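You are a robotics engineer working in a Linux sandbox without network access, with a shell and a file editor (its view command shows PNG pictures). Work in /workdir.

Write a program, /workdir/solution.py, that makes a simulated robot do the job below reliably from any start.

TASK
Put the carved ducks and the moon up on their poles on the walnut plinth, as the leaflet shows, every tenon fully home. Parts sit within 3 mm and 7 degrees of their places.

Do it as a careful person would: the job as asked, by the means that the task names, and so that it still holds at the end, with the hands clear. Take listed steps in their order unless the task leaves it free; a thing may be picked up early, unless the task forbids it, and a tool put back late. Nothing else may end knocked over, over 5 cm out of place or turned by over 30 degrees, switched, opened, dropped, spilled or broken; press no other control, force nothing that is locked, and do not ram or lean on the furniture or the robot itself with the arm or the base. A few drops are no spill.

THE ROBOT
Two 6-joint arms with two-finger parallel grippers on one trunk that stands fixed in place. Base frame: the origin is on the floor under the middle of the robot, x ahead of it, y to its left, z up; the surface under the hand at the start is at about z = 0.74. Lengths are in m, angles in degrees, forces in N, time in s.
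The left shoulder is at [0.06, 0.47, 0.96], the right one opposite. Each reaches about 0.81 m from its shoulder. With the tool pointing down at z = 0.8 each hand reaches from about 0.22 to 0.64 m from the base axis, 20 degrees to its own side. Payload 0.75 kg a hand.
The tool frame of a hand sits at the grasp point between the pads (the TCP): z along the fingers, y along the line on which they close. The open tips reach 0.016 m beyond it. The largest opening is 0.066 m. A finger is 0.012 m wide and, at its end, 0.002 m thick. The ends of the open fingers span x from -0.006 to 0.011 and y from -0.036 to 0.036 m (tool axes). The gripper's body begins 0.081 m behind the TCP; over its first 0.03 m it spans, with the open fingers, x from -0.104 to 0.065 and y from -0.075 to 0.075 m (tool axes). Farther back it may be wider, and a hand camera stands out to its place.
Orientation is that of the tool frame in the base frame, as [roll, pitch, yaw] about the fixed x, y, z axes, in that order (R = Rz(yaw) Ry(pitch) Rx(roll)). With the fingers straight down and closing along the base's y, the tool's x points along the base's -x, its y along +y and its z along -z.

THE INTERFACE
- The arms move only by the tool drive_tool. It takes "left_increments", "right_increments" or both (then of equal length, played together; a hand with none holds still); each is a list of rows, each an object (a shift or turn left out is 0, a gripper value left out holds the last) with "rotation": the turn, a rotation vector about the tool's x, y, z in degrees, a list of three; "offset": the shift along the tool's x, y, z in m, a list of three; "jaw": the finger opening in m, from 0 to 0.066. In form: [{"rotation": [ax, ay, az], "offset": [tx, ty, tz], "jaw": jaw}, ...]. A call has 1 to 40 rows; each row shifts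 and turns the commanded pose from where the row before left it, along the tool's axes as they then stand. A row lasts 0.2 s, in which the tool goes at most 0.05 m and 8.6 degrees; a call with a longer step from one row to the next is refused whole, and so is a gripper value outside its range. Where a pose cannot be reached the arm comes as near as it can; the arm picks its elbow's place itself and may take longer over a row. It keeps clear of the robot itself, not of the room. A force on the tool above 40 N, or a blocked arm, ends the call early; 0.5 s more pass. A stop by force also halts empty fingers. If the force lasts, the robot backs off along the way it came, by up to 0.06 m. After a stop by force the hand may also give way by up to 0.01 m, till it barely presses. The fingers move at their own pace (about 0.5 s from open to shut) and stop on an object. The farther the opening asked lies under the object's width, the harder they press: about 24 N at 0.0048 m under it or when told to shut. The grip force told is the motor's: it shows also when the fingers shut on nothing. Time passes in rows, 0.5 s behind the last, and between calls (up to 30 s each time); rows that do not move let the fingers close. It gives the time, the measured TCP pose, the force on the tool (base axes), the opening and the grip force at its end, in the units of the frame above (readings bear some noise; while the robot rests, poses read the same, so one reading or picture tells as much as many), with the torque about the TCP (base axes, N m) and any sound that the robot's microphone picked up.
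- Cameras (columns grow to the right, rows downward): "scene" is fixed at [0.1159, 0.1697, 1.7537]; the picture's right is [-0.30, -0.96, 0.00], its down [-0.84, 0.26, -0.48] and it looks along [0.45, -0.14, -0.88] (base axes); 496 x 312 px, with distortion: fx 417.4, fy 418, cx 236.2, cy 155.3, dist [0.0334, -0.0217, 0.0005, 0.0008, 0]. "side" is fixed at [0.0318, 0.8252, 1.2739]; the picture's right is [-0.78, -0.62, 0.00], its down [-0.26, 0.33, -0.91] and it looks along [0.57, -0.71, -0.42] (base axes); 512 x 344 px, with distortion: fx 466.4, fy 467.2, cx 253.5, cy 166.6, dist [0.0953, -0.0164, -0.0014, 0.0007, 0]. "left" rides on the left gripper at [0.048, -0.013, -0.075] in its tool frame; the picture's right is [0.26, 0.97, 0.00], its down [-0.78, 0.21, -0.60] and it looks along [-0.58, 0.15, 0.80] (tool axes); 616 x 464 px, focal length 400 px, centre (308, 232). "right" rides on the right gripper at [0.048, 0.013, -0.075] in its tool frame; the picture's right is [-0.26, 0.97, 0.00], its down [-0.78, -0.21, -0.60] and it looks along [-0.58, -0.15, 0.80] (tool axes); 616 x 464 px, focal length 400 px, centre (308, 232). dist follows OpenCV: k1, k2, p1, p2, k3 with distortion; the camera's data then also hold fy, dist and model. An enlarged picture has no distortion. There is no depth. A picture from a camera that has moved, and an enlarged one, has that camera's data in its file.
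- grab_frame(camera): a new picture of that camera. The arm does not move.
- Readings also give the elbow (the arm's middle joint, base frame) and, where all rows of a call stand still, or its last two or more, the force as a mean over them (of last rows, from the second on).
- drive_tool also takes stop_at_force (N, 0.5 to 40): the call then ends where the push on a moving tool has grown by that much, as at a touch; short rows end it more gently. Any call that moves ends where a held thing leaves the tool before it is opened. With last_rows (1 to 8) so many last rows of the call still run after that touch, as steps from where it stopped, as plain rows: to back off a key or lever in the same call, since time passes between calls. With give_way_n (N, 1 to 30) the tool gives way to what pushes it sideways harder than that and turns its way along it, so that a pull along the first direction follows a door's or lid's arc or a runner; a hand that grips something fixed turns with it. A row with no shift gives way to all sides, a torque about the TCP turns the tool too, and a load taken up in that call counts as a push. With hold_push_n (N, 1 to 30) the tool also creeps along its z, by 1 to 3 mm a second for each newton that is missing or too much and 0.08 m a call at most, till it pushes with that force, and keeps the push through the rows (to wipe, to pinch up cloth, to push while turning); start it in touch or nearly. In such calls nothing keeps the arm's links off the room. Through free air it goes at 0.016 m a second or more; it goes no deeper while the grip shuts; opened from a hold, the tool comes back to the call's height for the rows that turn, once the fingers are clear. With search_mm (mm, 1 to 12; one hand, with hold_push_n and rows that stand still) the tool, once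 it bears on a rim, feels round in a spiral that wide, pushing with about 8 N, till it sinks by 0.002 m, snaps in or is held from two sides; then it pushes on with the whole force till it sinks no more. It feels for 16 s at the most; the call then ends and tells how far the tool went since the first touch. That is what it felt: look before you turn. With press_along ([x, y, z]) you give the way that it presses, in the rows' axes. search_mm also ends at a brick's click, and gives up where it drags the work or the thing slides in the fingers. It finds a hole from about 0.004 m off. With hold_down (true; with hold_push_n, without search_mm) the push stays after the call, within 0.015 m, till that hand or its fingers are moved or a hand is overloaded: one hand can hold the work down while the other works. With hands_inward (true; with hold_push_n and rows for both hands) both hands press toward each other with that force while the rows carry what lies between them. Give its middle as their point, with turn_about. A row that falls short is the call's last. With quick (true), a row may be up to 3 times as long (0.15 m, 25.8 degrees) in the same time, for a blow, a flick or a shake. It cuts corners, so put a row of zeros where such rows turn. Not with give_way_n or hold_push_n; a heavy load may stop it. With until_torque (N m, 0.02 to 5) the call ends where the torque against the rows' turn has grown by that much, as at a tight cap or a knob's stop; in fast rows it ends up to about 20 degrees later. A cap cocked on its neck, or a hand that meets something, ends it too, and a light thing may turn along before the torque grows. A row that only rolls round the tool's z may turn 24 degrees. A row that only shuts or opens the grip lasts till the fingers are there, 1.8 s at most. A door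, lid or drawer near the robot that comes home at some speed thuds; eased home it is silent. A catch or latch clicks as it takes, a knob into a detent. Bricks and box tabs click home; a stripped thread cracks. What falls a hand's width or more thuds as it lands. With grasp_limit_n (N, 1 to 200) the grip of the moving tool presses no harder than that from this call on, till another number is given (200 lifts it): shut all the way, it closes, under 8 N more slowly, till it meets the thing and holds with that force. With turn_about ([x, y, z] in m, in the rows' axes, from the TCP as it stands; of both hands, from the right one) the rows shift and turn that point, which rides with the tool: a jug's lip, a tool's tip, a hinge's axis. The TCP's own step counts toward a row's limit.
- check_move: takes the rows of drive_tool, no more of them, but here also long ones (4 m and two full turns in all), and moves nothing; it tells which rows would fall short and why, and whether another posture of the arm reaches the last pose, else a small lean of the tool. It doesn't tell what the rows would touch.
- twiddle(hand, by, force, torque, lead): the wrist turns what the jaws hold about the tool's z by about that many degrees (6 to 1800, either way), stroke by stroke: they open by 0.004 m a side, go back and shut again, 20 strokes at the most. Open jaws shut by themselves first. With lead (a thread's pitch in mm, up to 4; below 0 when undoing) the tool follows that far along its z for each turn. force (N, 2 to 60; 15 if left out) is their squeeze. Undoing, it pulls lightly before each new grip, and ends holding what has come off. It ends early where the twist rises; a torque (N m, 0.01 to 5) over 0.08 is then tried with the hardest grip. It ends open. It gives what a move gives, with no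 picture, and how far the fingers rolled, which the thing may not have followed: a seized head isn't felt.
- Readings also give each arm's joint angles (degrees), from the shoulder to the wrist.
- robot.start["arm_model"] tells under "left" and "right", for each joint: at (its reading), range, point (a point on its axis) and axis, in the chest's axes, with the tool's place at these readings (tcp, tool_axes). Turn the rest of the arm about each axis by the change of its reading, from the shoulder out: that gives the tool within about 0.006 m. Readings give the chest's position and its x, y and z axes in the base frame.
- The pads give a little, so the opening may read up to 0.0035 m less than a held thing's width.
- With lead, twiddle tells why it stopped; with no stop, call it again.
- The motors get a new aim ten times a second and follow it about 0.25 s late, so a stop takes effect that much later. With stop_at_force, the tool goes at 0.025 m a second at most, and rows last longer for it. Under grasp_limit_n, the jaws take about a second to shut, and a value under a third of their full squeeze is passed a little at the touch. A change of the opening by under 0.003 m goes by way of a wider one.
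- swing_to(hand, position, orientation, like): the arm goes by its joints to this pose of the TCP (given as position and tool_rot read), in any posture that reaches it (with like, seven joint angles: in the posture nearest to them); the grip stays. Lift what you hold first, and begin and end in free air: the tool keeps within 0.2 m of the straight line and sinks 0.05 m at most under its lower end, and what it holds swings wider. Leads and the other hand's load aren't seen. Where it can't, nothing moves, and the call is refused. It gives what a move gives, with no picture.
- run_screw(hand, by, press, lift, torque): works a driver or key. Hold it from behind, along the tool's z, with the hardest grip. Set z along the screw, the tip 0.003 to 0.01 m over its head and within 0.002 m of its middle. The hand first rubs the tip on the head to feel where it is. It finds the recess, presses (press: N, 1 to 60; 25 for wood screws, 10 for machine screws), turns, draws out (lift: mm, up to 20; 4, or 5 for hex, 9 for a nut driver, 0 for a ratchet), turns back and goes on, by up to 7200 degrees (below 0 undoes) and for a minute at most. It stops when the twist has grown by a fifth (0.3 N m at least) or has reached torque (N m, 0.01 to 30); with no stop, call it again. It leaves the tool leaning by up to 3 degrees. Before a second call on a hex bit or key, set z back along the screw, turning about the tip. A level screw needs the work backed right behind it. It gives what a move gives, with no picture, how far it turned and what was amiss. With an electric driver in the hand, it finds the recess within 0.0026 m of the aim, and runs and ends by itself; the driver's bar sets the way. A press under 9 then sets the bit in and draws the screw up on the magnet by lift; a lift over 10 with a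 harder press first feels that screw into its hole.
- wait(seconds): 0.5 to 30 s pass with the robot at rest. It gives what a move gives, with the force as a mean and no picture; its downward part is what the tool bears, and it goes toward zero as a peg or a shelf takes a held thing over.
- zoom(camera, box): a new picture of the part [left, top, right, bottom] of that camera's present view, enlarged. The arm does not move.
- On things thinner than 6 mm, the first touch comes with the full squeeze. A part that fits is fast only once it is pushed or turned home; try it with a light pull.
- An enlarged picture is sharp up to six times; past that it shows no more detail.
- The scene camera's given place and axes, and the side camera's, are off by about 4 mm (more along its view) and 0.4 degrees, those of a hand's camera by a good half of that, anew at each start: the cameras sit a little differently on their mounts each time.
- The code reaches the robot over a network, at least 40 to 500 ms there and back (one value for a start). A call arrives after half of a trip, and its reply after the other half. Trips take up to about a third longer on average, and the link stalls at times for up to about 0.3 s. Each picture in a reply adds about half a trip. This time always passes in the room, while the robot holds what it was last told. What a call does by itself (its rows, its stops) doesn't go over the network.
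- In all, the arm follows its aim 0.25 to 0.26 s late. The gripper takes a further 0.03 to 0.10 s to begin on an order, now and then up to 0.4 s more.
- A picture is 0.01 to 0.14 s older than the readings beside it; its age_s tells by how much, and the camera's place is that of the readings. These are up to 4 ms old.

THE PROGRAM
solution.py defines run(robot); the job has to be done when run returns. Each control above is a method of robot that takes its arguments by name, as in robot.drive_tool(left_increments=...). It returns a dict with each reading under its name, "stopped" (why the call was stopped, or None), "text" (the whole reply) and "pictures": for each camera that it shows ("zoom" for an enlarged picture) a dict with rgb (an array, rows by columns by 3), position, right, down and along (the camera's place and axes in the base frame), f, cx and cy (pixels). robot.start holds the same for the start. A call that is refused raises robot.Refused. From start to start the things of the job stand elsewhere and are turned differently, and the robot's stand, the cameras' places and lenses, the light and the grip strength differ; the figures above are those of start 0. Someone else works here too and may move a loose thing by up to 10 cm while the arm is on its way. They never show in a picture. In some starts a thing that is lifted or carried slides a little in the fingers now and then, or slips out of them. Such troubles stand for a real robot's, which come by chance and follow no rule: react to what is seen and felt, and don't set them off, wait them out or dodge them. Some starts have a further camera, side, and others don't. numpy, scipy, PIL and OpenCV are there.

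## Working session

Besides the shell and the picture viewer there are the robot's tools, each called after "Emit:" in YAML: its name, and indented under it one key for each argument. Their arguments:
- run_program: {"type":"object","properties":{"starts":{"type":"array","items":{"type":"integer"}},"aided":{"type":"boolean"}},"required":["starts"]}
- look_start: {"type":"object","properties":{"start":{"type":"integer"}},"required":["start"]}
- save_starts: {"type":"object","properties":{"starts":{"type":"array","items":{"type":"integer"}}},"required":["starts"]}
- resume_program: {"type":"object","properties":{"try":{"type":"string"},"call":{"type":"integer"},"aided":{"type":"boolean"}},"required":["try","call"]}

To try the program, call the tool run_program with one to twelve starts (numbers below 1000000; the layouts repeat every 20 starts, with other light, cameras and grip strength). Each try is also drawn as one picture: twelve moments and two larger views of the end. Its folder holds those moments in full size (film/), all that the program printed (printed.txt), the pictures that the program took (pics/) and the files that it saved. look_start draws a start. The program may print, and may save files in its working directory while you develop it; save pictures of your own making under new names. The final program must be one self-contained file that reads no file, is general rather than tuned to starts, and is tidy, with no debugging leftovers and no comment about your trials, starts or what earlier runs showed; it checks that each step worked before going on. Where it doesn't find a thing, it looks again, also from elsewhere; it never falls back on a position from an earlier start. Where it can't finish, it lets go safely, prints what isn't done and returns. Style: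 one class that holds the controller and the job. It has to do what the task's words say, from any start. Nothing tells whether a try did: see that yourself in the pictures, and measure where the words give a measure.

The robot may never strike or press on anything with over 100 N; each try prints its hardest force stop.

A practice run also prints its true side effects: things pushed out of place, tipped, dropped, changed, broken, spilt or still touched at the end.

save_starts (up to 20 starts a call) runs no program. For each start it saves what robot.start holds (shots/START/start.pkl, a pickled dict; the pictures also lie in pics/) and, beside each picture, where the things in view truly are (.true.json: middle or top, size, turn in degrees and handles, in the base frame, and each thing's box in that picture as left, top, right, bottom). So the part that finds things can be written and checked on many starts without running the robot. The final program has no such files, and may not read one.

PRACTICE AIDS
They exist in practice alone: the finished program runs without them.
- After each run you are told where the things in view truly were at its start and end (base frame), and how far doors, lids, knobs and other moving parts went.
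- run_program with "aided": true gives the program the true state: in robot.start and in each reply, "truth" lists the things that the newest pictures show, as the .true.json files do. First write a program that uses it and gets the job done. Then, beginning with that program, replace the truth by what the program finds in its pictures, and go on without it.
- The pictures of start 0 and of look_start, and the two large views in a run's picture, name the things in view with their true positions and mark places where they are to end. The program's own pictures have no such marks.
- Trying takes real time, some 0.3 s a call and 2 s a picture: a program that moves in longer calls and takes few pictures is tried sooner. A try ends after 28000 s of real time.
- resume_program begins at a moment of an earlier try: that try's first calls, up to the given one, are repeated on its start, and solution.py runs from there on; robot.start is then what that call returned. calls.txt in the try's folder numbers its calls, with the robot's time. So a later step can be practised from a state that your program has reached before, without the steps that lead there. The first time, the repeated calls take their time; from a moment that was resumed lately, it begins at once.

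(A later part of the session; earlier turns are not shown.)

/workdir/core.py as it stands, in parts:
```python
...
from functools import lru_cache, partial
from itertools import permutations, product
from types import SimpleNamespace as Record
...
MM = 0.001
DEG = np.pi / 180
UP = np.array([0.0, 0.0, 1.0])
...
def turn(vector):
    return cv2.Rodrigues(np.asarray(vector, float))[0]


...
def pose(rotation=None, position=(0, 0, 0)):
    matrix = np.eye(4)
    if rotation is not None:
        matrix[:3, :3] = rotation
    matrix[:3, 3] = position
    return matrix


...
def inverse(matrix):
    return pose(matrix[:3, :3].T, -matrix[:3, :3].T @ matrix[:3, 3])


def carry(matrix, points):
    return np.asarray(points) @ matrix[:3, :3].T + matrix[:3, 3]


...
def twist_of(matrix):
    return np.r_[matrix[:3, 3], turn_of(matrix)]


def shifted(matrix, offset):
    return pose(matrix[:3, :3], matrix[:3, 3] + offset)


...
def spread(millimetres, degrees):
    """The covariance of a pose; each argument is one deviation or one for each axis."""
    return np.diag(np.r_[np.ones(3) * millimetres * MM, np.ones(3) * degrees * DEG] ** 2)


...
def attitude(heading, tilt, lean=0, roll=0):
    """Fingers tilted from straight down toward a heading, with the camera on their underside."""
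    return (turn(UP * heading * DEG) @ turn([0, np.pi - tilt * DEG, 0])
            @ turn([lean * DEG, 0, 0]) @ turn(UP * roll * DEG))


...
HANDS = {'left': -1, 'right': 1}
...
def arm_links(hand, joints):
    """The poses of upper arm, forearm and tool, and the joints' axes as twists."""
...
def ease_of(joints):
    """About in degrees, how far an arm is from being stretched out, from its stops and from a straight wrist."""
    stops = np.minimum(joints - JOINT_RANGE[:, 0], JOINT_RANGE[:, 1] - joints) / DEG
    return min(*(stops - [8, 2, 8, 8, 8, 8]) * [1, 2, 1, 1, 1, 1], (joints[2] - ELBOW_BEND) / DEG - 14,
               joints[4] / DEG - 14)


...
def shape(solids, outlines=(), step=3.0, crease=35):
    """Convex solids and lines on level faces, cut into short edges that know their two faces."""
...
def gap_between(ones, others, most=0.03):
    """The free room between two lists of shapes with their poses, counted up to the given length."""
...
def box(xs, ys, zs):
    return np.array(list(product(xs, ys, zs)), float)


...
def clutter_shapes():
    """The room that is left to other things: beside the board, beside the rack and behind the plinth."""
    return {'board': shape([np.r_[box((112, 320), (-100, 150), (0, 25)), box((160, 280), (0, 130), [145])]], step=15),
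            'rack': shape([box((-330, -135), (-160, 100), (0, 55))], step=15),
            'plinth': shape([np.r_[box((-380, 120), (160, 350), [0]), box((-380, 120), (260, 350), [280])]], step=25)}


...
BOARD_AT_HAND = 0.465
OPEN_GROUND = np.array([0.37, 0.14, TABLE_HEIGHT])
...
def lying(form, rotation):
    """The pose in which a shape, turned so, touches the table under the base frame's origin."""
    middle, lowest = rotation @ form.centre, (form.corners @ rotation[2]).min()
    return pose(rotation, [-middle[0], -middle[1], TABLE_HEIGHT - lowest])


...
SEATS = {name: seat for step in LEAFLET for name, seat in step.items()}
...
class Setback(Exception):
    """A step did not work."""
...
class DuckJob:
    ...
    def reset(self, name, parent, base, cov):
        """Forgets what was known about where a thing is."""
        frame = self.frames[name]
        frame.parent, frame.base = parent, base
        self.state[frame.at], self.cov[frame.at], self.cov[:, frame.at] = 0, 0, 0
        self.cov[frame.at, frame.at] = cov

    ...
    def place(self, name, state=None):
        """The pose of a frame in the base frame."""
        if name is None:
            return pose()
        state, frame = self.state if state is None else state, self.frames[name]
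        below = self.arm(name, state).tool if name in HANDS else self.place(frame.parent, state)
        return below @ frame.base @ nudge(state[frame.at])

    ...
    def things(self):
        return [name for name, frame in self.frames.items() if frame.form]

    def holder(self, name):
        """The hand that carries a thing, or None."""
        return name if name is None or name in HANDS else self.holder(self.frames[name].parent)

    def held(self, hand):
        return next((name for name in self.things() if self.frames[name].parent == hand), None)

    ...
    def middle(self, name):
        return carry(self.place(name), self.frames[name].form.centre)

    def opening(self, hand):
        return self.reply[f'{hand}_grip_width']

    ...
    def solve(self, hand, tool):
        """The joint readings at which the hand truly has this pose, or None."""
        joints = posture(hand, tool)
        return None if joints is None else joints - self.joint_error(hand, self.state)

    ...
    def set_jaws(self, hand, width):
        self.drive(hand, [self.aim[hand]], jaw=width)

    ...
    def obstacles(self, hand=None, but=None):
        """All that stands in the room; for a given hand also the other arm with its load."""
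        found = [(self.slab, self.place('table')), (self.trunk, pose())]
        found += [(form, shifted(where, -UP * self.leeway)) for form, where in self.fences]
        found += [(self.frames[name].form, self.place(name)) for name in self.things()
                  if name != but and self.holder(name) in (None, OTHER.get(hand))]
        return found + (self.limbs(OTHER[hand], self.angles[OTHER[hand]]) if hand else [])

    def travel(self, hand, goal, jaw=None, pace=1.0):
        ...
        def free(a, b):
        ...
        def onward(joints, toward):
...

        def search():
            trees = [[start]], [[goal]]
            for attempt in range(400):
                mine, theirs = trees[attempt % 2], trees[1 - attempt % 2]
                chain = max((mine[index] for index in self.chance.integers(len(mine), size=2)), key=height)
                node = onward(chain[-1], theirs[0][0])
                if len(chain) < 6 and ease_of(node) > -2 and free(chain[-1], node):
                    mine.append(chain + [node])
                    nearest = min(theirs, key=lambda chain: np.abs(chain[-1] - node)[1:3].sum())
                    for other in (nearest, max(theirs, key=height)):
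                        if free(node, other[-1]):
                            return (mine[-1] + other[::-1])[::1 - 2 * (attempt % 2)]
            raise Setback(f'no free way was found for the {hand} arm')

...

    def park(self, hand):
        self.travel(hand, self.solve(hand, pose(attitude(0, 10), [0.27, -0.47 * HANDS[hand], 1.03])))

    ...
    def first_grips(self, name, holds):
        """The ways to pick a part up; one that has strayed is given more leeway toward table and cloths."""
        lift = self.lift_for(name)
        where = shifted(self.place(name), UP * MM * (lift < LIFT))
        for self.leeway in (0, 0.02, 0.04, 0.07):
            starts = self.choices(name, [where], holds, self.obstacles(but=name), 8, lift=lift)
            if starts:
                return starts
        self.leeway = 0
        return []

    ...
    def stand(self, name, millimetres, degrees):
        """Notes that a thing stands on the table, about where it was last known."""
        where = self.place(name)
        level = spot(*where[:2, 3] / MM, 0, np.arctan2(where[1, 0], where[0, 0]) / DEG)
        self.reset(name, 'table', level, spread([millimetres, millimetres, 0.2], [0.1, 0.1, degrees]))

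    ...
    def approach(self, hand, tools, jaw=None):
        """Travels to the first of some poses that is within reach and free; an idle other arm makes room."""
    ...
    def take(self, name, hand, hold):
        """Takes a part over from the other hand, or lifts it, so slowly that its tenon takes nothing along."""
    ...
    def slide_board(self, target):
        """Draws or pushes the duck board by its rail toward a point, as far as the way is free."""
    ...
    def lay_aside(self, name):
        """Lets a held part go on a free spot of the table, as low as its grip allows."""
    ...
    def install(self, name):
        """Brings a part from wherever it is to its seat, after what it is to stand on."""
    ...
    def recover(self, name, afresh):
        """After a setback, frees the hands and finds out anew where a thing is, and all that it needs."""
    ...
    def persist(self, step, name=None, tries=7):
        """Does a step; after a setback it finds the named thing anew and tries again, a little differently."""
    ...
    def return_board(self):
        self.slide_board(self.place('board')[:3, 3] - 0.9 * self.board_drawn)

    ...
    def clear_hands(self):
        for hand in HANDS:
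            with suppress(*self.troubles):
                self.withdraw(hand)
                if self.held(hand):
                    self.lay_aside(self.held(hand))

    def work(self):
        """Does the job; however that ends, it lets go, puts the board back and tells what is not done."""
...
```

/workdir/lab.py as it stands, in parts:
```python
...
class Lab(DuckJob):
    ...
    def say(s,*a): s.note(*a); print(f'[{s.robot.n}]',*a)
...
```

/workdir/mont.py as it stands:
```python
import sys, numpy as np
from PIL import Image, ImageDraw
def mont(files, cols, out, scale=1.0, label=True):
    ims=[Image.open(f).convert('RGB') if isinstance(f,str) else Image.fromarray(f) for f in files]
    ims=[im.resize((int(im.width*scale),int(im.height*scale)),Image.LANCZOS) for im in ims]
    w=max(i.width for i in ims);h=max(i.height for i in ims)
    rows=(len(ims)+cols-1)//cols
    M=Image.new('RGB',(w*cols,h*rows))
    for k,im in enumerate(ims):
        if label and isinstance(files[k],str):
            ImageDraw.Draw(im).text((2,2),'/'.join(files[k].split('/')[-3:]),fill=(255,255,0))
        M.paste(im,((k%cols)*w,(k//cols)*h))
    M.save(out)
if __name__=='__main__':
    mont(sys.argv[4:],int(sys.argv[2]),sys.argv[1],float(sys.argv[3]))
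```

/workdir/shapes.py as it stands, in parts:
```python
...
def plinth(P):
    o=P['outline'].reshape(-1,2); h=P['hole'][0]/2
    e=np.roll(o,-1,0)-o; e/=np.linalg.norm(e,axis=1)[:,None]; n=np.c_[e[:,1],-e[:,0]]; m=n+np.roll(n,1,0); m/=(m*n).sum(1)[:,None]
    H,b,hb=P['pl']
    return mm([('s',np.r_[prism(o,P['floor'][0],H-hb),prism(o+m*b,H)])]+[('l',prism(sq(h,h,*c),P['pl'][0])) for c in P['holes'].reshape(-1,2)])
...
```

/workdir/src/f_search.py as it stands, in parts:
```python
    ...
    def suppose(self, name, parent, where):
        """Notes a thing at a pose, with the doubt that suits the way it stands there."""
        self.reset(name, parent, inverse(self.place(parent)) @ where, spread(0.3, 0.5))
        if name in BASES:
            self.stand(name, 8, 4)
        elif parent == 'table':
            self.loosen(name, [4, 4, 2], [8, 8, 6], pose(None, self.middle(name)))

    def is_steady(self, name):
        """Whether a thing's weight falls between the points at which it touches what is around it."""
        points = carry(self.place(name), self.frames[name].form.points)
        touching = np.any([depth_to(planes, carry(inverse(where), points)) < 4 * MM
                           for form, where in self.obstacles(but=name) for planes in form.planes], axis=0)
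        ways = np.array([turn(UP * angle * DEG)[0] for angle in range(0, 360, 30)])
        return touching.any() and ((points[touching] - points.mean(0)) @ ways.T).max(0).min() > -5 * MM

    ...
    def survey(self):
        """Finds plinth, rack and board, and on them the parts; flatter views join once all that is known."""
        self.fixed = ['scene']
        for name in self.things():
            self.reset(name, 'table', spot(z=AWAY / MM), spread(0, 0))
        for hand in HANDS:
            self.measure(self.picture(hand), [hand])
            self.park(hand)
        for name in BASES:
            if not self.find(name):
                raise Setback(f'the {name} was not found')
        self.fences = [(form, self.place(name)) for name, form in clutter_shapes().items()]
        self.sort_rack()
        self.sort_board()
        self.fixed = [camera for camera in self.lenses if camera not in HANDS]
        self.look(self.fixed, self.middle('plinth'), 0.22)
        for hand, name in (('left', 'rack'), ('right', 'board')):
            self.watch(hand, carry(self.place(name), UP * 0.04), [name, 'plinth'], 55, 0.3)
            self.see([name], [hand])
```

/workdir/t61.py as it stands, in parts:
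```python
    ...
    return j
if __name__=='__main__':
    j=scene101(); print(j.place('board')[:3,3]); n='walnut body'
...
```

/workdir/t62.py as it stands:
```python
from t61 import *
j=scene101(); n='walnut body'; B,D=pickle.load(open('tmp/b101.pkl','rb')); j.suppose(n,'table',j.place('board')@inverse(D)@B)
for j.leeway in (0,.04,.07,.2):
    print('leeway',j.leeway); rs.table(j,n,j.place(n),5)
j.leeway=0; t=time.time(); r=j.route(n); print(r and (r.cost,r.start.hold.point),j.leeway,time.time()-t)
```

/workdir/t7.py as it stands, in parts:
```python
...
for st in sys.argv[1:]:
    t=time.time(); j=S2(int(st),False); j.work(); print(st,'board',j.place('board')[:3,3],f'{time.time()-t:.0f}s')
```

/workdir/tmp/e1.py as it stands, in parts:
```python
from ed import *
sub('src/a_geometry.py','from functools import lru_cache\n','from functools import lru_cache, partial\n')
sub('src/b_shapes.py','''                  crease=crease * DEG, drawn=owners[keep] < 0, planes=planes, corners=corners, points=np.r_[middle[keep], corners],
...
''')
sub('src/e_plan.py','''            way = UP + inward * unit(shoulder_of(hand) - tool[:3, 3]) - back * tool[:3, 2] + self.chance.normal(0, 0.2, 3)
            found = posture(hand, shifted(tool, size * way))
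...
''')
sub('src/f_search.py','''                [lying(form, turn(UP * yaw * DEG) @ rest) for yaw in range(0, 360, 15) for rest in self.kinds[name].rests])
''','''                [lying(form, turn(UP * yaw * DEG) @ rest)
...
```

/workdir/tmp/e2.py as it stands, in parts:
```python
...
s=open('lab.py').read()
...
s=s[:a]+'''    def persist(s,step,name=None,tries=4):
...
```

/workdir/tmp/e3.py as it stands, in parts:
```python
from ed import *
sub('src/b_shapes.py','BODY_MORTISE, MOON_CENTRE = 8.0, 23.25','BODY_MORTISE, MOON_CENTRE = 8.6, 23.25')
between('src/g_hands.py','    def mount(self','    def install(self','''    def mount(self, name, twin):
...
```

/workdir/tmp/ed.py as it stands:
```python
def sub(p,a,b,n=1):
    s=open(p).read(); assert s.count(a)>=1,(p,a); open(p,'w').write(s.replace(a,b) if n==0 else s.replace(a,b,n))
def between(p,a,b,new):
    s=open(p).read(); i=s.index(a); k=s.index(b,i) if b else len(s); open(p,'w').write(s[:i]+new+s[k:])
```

View /workdir/tmp/a.png

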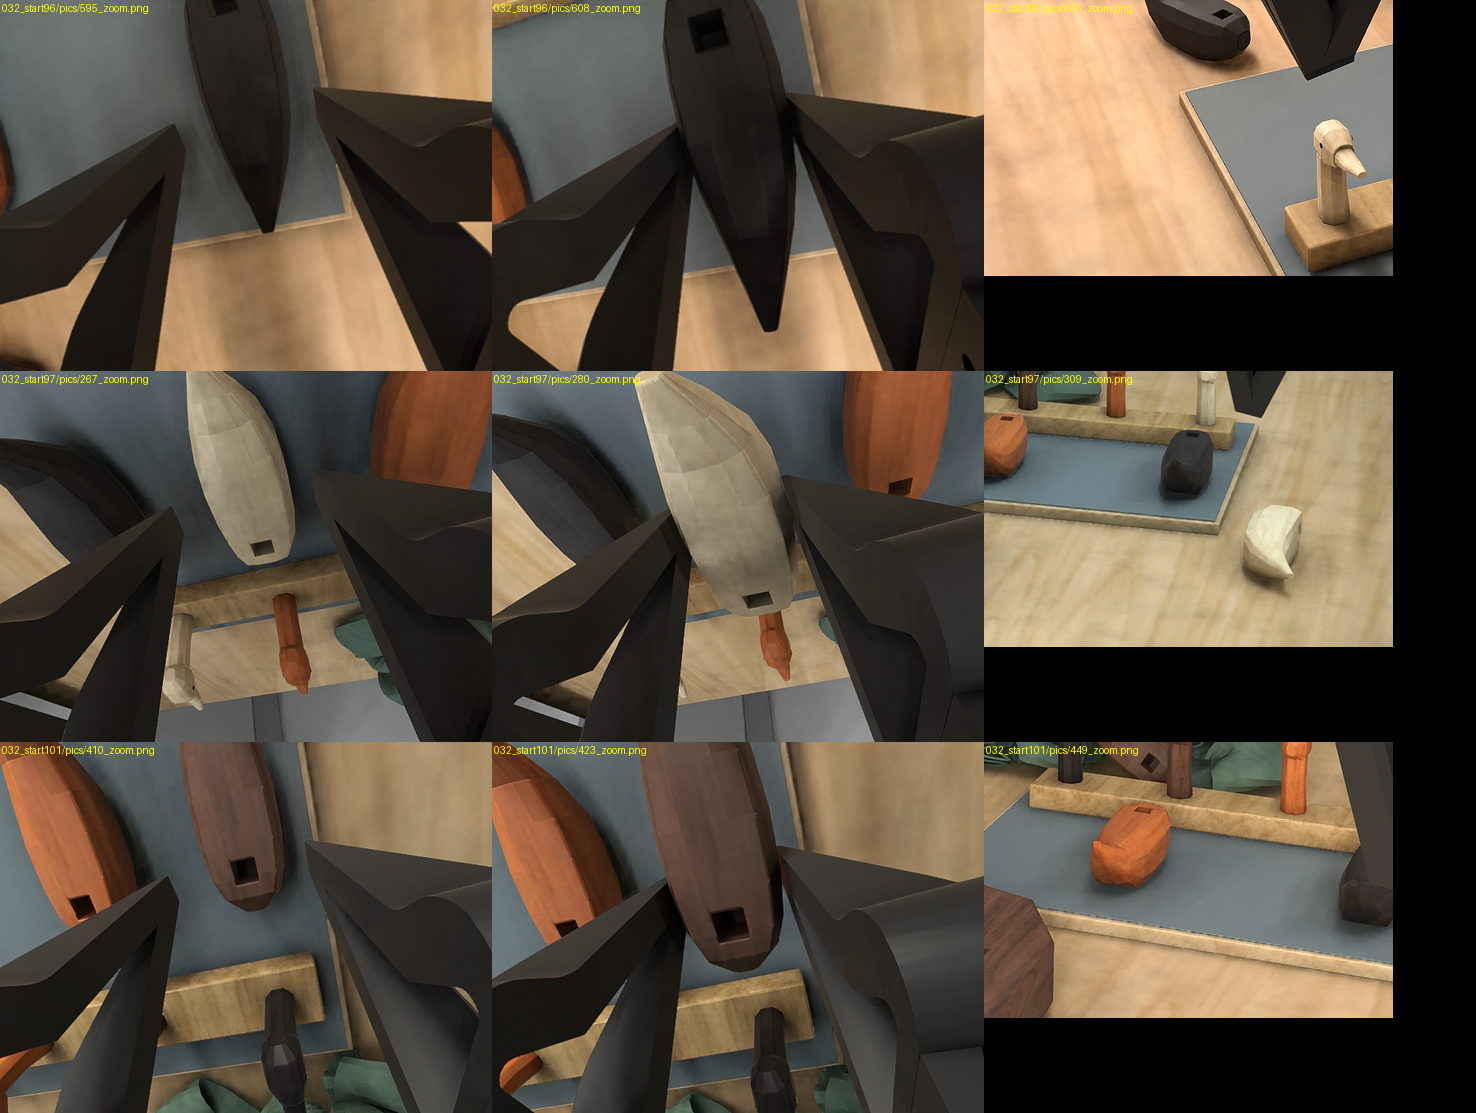

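```bash
cd /workdir; grep -H "slipped" runs/0{0,1}*/printed.txt runs/02[0-5]*/printed.txt 2>/dev/null | cut -c1-220; cat > t64.py <<'E'
from sand import *
import sys
class S2(Sand):
    def follow(s,h,stations,**k):
        n=s.held(h)
        if n in SEATS and sys.argv[1] in n and getattr(s,'tr',0):
            q=[s.angles[h]]+list(stations); rel=inverse(s.place(h))@s.place(n); P=[]; rows=0; V=[]
            for a,b in zip(q,q[1:]):
                count,longest=1,np.inf
                while longest>1:
                    part=np.linspace(a,b,count+1); tools=[arm_links(h,x).tool for x in part]; tw=[twist_of(inverse(x)@y) for x,y in zip(tools,tools[1:])]
                    longest=max(*np.linalg.norm(np.reshape(tw,(-1,2,3)),axis=2).max(0)/[.045,8.3*DEG],np.abs(part[1]-part[0]).max()/(10*DEG))/k.get('pace',1); count=int(count*longest)+1
                P+=[carry(t@rel,s.frames[n].form.centre)*1000 for t in tools[:-1]]
            P=np.array(P); print(n,h,'legs',len(stations)-1,'rows',len(P),'vmax',round(np.linalg.norm(np.diff(P,axis=0),axis=1).max()*5),' '.join('(%d,%d,%d)'%tuple(p) for p in P[np.linspace(0,len(P)-1,7).astype(int)]))
        return super().follow(h,stations,**k)
    def travel(s,*a,**k):
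        s.tr=1; super().travel(*a,**k); s.tr=0
for st in sys.argv[2:]:
    j=S2(int(st),False); j.work()
E
python3 t64.py '' 1
```

```text
middle pole left legs 2 rows 16 vmax 209 (514,425,844) (538,399,917) (571,344,934) (595,291,918) (615,197,896) (613,126,883) (585,14,866)
longest pole left legs 2 rows 12 vmax 207 (614,433,869) (618,433,901) (619,431,967) (627,357,950) (625,281,931) (610,205,911) (585,129,891)
long pole left legs 3 rows 13 vmax 219 (608,498,857) (602,520,919) (601,434,932) (585,351,944) (553,273,955) (552,238,935) (584,244,878)
pale body right legs 2 rows 26 vmax 183 (433,-110,799) (453,-110,943) (428,-82,918) (401,-57,904) (379,-35,899) (367,-18,900) (369,-12,900)
pale body left legs 2 rows 47 vmax 203 (369,-12,900) (344,77,839) (389,180,837) (459,218,907) (488,187,992) (456,114,1070) (585,6,932)
moon left legs 2 rows 12 vmax 216 (619,369,821) (612,378,856) (588,395,924) (585,368,959) (600,293,967) (600,213,977) (585,129,988)
walnut body right legs 2 rows 11 vmax 204 (561,-110,799) (552,-109,837) (528,-112,910) (461,-69,900) (428,-51,899) (366,-24,899) (310,-7,903)
walnut body left legs 2 rows 17 vmax 226 (310,-7,903) (380,24,949) (468,99,1019) (527,196,1086) (548,268,1127) (576,282,1076) (585,253,957)
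short pole left legs 3 rows 29 vmax 225 (509,489,832) (585,462,943) (567,342,994) (506,222,1036) (440,144,1082) (428,71,1054) (521,57,854)
shortest pole left legs 3 rows 42 vmax 175 (520,360,819) (499,354,875) (508,319,883) (517,278,899) (524,233,922) (525,182,954) (520,202,841)
black body right legs 2 rows 21 vmax 216 (369,-110,799) (344,-174,906) (311,-150,877) (278,-109,860) (269,-76,861) (276,-44,870) (313,-12,887)
black body left legs 3 rows 67 vmax 218 (313,-12,887) (265,163,1183) (260,200,1027) (357,288,963) (489,276,1036) (514,131,1136) (521,49,907)
cherry body right legs 2 rows 35 vmax 193 (496,-110,799) (475,-93,872) (444,-70,870) (416,-50,874) (396,-35,881) (377,-22,891) (365,-12,902)
cherry body left legs 3 rows 41 vmax 215 (365,-12,902) (312,-25,962) (326,56,878) (359,150,843) (401,215,860) (452,238,921) (521,210,892)
pale head right legs 1 rows 9 vmax 150 (369,-215,813) (370,-187,824) (369,-160,835) (358,-106,858) (348,-81,869) (336,-57,881) (306,-14,904)
pale head left legs 2 rows 39 vmax 209 (306,-14,904) (293,31,854) (324,83,831) (399,124,856) (465,123,928) (499,85,1034) (584,45,960)
cherry head right legs 1 rows 16 vmax 91 (433,-215,813) (410,-187,810) (381,-142,816) (366,-112,826) (351,-69,849) (346,-43,869) (348,-10,904)
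cherry head left legs 2 rows 43 vmax 195 (348,-10,904) (285,129,1101) (326,212,970) (387,302,919) (462,333,925) (519,280,937) (520,171,910)
walnut head right legs 1 rows 16 vmax 106 (496,-215,813) (469,-183,810) (429,-135,817) (405,-104,828) (375,-62,852) (361,-38,872) (348,-10,904)
walnut head left legs 2 rows 45 vmax 197 (348,-10,904) (296,94,1133) (366,178,1013) (451,286,967) (521,330,985) (573,303,1007) (585,214,985)
black head right legs 1 rows 12 vmax 136 (561,-215,813) (543,-194,815) (509,-153,821) (474,-114,833) (439,-77,849) (405,-44,871) (374,-14,896)
black head left legs 2 rows 41 vmax 177 (374,-14,896) (346,39,842) (354,116,818) (398,176,845) (442,189,908) (466,148,1007) (521,88,935)
All parts are home.
```

```bash
cd /workdir; python3 mont.py tmp/a.png 4 0.75 runs/032_start94/pics/{440,441,447,448,454,1127,1141,1142}_zoom.png runs/032_start96/pics/{1114,1115,1121,1122}_zoom.png; ls runs/032_start94/pics | grep png | awk -F_ '$1>400 && $1<520 {printf "%s ", $1}'
```

```text
403 414 420 421 425 426 440 441 447 448 454 455 457 458 459 462 463 464 467 468 469 472 473 478 479 485 486 487 488 498 499 504 505 506 507 512 516 
```

View /workdir/tmp/a.png

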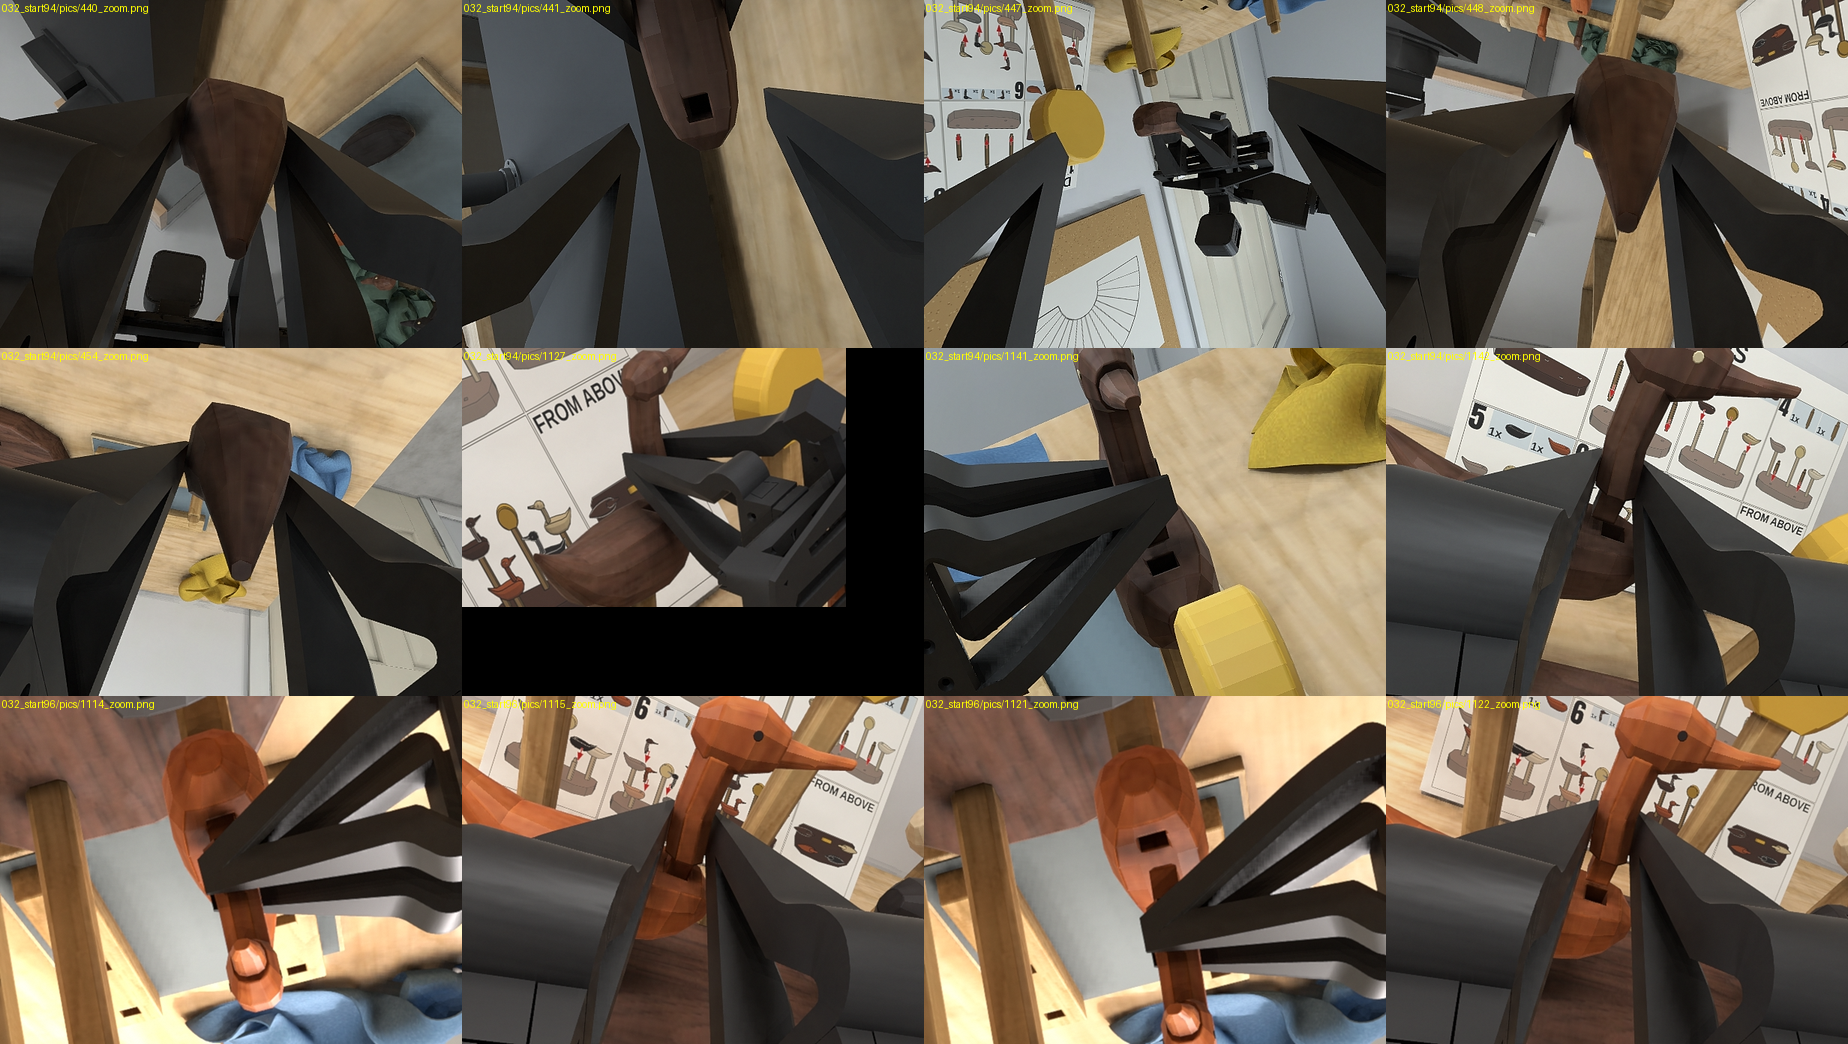

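```bash
cd /workdir; python3 - <<'E'
from ed import *
sub('src/b_shapes.py','''    """The room that is left to other things: beside the board, beside the rack and behind the plinth."""
    return {'board': shape([np.r_[box((112, 320), (-100, 150), (0, 25)), box((160, 280), (0, 130), [145])]], step=15),
            'rack': shape([box((-330, -135), (-160, 100), (0, 55))], step=15),
            'plinth': shape([np.r_[box((-380, 120), (160, 350), [0]), box((-380, 120), (260, 350), [280])]], step=25)}
''','''    """The room left to the cloths by board and rack and to the leaflet, with how far its top may be lowered."""
    shirt = shape([np.r_[box((112, 320), (-100, 150), (0, 25)), box((160, 280), (0, 130), [145])]], step=15)
    duster = shape([box((-330, -135), (-160, 100), (0, 55))], step=15)
    leaflet = shape([np.r_[box((-380, 120), (160, 350), [0]), box((-380, 120), (260, 350), [280])]], step=25)
    return {'board': (shirt, 0.16), 'rack': (duster, 0.07), 'plinth': (leaflet, 0.07)}
''')
sub('src/f_search.py','''[(form, self.place(name)) for name, form in clutter_shapes().items()]''','''[(form, self.place(name), give) for name, (form, give) in clutter_shapes().items()]''')
sub('src/e_plan.py','''[(form, shifted(where, -UP * self.leeway)) for form, where in self.fences]''','''[(form, shifted(where, -UP * min(self.leeway, give))) for form, where, give in self.fences]''')
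sub('src/e_route.py','''(0, 0.02, 0.04, 0.07):''','''(0, 0.02, 0.04, 0.07, 0.1, 0.13, 0.16):''')
E
./mk.sh; grep -n "leeway" core.py; python3 t62.py | tail -1
cat > t65.py <<'E'
"sandbox: can a part lying at a random spot be installed?"
from sand import *
import sys,copy
seed,count=int(sys.argv[1]),int(sys.argv[2]); g=np.random.default_rng(seed); names=list(SEATS); out=open(f'tmp/mc_{seed}.txt','w')
class S3(Sand):
    rakes=0
    def rake(s,n): s.rakes+=1; super().rake(n)
def setup(st,n):
    j=S3(st); k=names.index(n)
    if k>=3: j.slide_board(np.r_[BOARD_AT_HAND,j.place('board')[1:3,3]])
    for m in names[:k]: j.reset(m,*SEATS[m],spread(0,0))
    for h in HANDS: j.angles[h]=j.solve(h,pose(attitude(0,10),[.27,-.47*HANDS[h],1.03])); j.reply[h+'_grip_width']=.066
    return j
def case(i):
    g=np.random.default_rng([seed,i]); st=int(g.integers(20)); n=names[int(g.integers(14))]; j=setup(st,n); kind=j.kinds[n]
    left='pole' in n or n=='moon'
    for _ in range(200):
        p=np.array([g.uniform(.26,.68 if left else .64),g.uniform(0,.58) if left else g.uniform(-.33,.35),0])
        w=shifted(lying(kind.form,turn(UP*g.uniform(0,7))@kind.rests[g.integers(len(kind.rests))]),p)
        under=[(j.frames[o].form,j.place(o)) for o in j.things() if o!=n]; up=0
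        while gap_between([(kind.form,w)],under,MM)<0 and up<40: w=shifted(w,UP*MM); up+=1
        j.suppose(n,'table',w)
        if up<40 and j.is_steady(n): return j,n,st
if __name__=='__main__':
  for i in (map(int,sys.argv[3:]) if sys.argv[3:] else range(count)):
    j,n,st=case(i); p=j.middle(n)*1000; t=time.time()
    try: j.install(n); r='ok'
    except Setback as e: r=str(e)
    print(seed,i,st,n.replace(' ','_'),*p.round().astype(int),j.rakes,f'{time.time()-t:.0f}s',r,file=out,flush=True)
E
export OMP_NUM_THREADS=1 OPENBLAS_NUM_THREADS=1; (timeout 560 python3 t65.py 1 200 & timeout 560 python3 t65.py 2 200; wait); cat tmp/mc_[12].txt | wc -l; cat tmp/mc_[12].txt | grep -v ' ok$' | sort -k5,5n | cut -c1-120; cat tmp/mc_[12].txt | awk '$8>0 && $NF=="ok"' | wc -l
```

```text
592:        self.chance, self.whim, self.leeway = np.random.default_rng(0), 0, 0
1069:        found += [(form, shifted(where, -UP * min(self.leeway, give))) for form, where, give in self.fences]
1254:        """The ways to pick a part up; one that has strayed is given more leeway toward table and cloths."""
1257:        for self.leeway in (0, 0.02, 0.04, 0.07, 0.1, 0.13, 0.16):
1261:        self.leeway = 0
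(np.float64(8.597250581954452), (-11.5, 0, 13.7)) 0.13 1.720339059829712
199
2 14 17 middle_pole 558 407 756 9 79s the middle pole never came to a grip that suits its seat
2 39 12 pale_head 598 170 782 1 3s the pale head lies where the fingers cannot get at it
1 13 5 black_head 608 -255 752 1 2s the black head lies where the fingers cannot get at it
2 43 4 walnut_head 625 -68 745 9 13s the walnut head never came to a grip that suits its seat
1 63 13 cherry_head 637 51 745 1 1s the cherry head lies where the fingers cannot get at it
1 0 9 shortest_pole 659 84 748 1 1s the shortest pole lies where the fingers cannot get at it
1 52 14 shortest_pole 672 39 748 1 0s the shortest pole lies where the fingers cannot get at it
1 38 6 moon 674 102 749 1 0s the moon lies where the fingers cannot get at it
1 53 17 long_pole 676 367 750 9 20s the long pole never came to a grip that suits its seat
1 57 4 middle_pole 676 437 754 1 5s the middle pole lies where the fingers cannot get at it
17
```

```bash
cd /workdir; cat > t66.py <<'E'
from sand import *
import sys
R=[]
class S2(Sand):
    def follow(s,h,stations,**k):
        n=s.held(h)
        if n in SEATS and getattr(s,'tr',0):
            q=[s.angles[h]]+list(stations)[:-1]
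            P=np.array([arm_links(h,x).tool[:3,3]*1000 for a,b in zip(q,q[1:]) for x in np.linspace(a,b,int(np.abs(a-b).max()/DEG/3)+3)])
            R.append((n.split()[-1]+' '+h,P[:,2].max(),P[:,2].mean(),P[:,0].max(),P[:,0].mean(),P[:,0].min(),P[:,1].min(),len(P),time.time()-s.tr))
        return super().follow(h,stations,**k)
    def travel(s,*a,**k):
        s.tr=time.time(); super().travel(*a,**k); s.tr=0
for st in sys.argv[1:]:
    j=S2(int(st),False); j.work()
print('zmax zmean xmax xmean xmin ymin len cpu')
for k in sorted({r[0] for r in R}):
    A=np.array([r[1:] for r in R if r[0]==k]); print(k,A.mean(0).round(1),'worst z',A[:,0].max().round(),'cpu',A[:,-1].max().round(1))
E
export OMP_NUM_THREADS=1 OPENBLAS_NUM_THREADS=1; python3 t66.py 1 4 7 13 > tmp/o_old.txt & sleep 5
python3 - <<'E'
from ed import *
p='src/e_plan.py'
between(p,'''        def search():
''','''    def park(self, hand):''','''        def shortened(way):
            for index in range(len(way) - 2, 0, -1) if len(way) > 3 else ():
                if free(way[index - 1], way[index + 1]):
                    del way[index]
            return way

        def detours():
            trees = [[start]], [[goal]]
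            for attempt in range(400):
                mine, theirs = trees[attempt % 2], trees[1 - attempt % 2]
                chain = max((mine[index] for index in self.chance.integers(len(mine), size=2)), key=height)
                node = onward(chain[-1], theirs[0][0])
                if len(chain) < 6 and ease_of(node) > -2 and free(chain[-1], node):
                    mine.append(chain + [node])
                    nearest = min(theirs, key=lambda chain: np.abs(chain[-1] - node)[1:3].sum())
                    for other in (nearest, max(theirs, key=height)):
                        if free(node, other[-1]):
                            yield shortened((mine[-1] + other[::-1])[::1 - 2 * (attempt % 2)])
                            trees = [[start]], [[goal]]
                            break

        def exposure(way):
            """A load is best carried low and over open ground."""
            offsets = np.array([arm_links(hand, joints).tool[:3, 3] - OPEN_GROUND
                                for a, b in zip(way, way[1:]) for joints in np.linspace(a, b, 8)])
            return np.mean((np.linalg.norm(offsets * [1, 0.4, 0], axis=1) + 0.6 * offsets[:, 2]) ** 2)

        ways = [[start, goal]] if free(start, goal) else list(islice(detours(), 5 if load else 1))
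        if not ways:
            raise Setback(f'no free way was found for the {hand} arm')
        self.follow(hand, min(ways, key=exposure)[1:] + [goal], jaw=jaw, pace=pace)

''')
sub('src/a_geometry.py','from itertools import permutations, product','from itertools import islice, permutations, product')
E
./mk.sh; grep -n -A3 "def park" core.py; python3 t66.py 1 4 7 13; wait; cat tmp/o_old.txt
```

```text
1140:    def park(self, hand):
1141-        self.travel(hand, self.solve(hand, pose(attitude(0, 10), [0.27, -0.47 * HANDS[hand], 1.03])))
1142-
1143-    def watch(self, hand, target, names, rise=30, distance=0.25):
All parts are home.
All parts are home.
All parts are home.
All parts are home.
zmax zmean xmax xmean xmin ymin len cpu
body left [1037.3  946.7  540.2  418.3  323.8    6.    64.7    0.9] worst z 1145.0 cpu 1.7
body right [ 940.7  879.3  469.3  384.5  322.2 -123.    42.9    0.3] worst z 1085.0 cpu 0.6
head left [1054.1  933.7  537.3  419.   329.1   -3.6   72.7    1. ] worst z 1156.0 cpu 1.5
head right [ 931.8  877.5  477.5  409.1  353.9 -202.1   27.6    0.1] worst z 1045.0 cpu 1.1
moon left [1027.3  962.1  613.7  581.8  540.6  134.2   24.8    0.4] worst z 1097.0 cpu 0.5
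pole left [1017.8  950.7  570.3  522.1  463.2  126.4   48.8    0.7] worst z 1124.0 cpu 1.1
All parts are home.
All parts are home.
All parts are home.
All parts are home.
zmax zmean xmax xmean xmin ymin len cpu
body left [1098.3  983.3  544.1  443.2  323.4    3.6   67.4    0.2] worst z 1302.0 cpu 0.6
body right [ 961.1  893.4  467.   385.1  320.1 -126.5   43.8    0.1] worst z 1153.0 cpu 0.2
head left [1062.7  940.7  537.7  425.   330.2   -3.7   72.7    0.2] worst z 1135.0 cpu 0.3
head right [ 936.6  880.4  477.5  409.6  353.9 -202.1   27.6    0. ] worst z 1122.0 cpu 0.1
moon left [995.9 946.4 614.2 584.1 544.2 134.2  25.2   0.1] worst z 998.0 cpu 0.1
pole left [1050.4  969.5  579.   538.6  482.5  124.9   51.2    0.2] worst z 1219.0 cpu 0.5
```

```bash
cd /workdir; python3 - <<'E'
from ed import *
sub('src/e_plan.py','''        self.follow(hand, min(ways, key=exposure)[1:] + [goal], jaw=jaw, pace=pace)
''','''        self.follow(hand, min(ways, key=exposure)[1:] + [goal], jaw=jaw, pace=pace)
        if load:
            self.leeway = 0
''')
sub('src/e_route.py','''"""The ways to pick a part up; one that has strayed is given more leeway toward table and cloths."""''','''"""The ways to pick a part up; till it is carried off, a stray one gets more leeway toward table and cloths."""''')
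E
./mk.sh; awk 'length>120' core.py; cat >> lab.py <<'E'

class Shirt(Lab):
    "lets parts fall at the shirt's edge and fetches them again"
    most=12
    def fetch(s,n):
        for _ in range(4):
            if s.holder(n): return s.lay_aside(n)
            w=s.first_grips(n,list(product(HANDS,s.kinds[n].grips)))
            if not w: s.say('NO GRIP'); s.rake(n); continue
            s.say('leeway',s.leeway,w[0].hold.point,w[0].tool[:3,2]); s.take(n,w[0].hand,w[0].hold)
    def assemble(s):
        g=np.random.default_rng(int(abs(s.robot.start['pictures']['scene']['position'][0])*1e6))
        s.slide_board(np.r_[BOARD_AT_HAND,s.place('board')[1:3,3]])
        for n in ('cherry body','walnut head'):
            w=s.first_grips(n,list(product(['right'],s.kinds[n].grips)))[0]; s.take(n,w.hand,w.hold)
            p=np.array([g.uniform(.49,.56),g.uniform(-.32,-.27),0])
            s.approach('right',[shifted(s.place('right'),p+UP*z-s.middle(n)) for z in (.9,)])
            s.set_jaws('right',.066); s.stand(n,3,3); s.say('dropped',n,s.middle(n)*1000); s.recover(n,False)
            try: s.persist(partial(s.guard,s.fetch,'fetch',n),n,4); s.say('FETCHED',n)
            except Setback: s.say('GIVEN UP',n); s.clear_hands()
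        s.return_board()
E
cat wrap.py; sed 's/Lab/Shirt/g' wrap.py > solution.py; cat solution.py; sync
```

```text
import sys
sys.path.insert(0,"/workdir")
from lab import *
def run(robot):
    Lab(robot).work()
import sys
sys.path.insert(0,"/workdir")
from lab import *
def run(robot):
    Shirt(robot).work()
```

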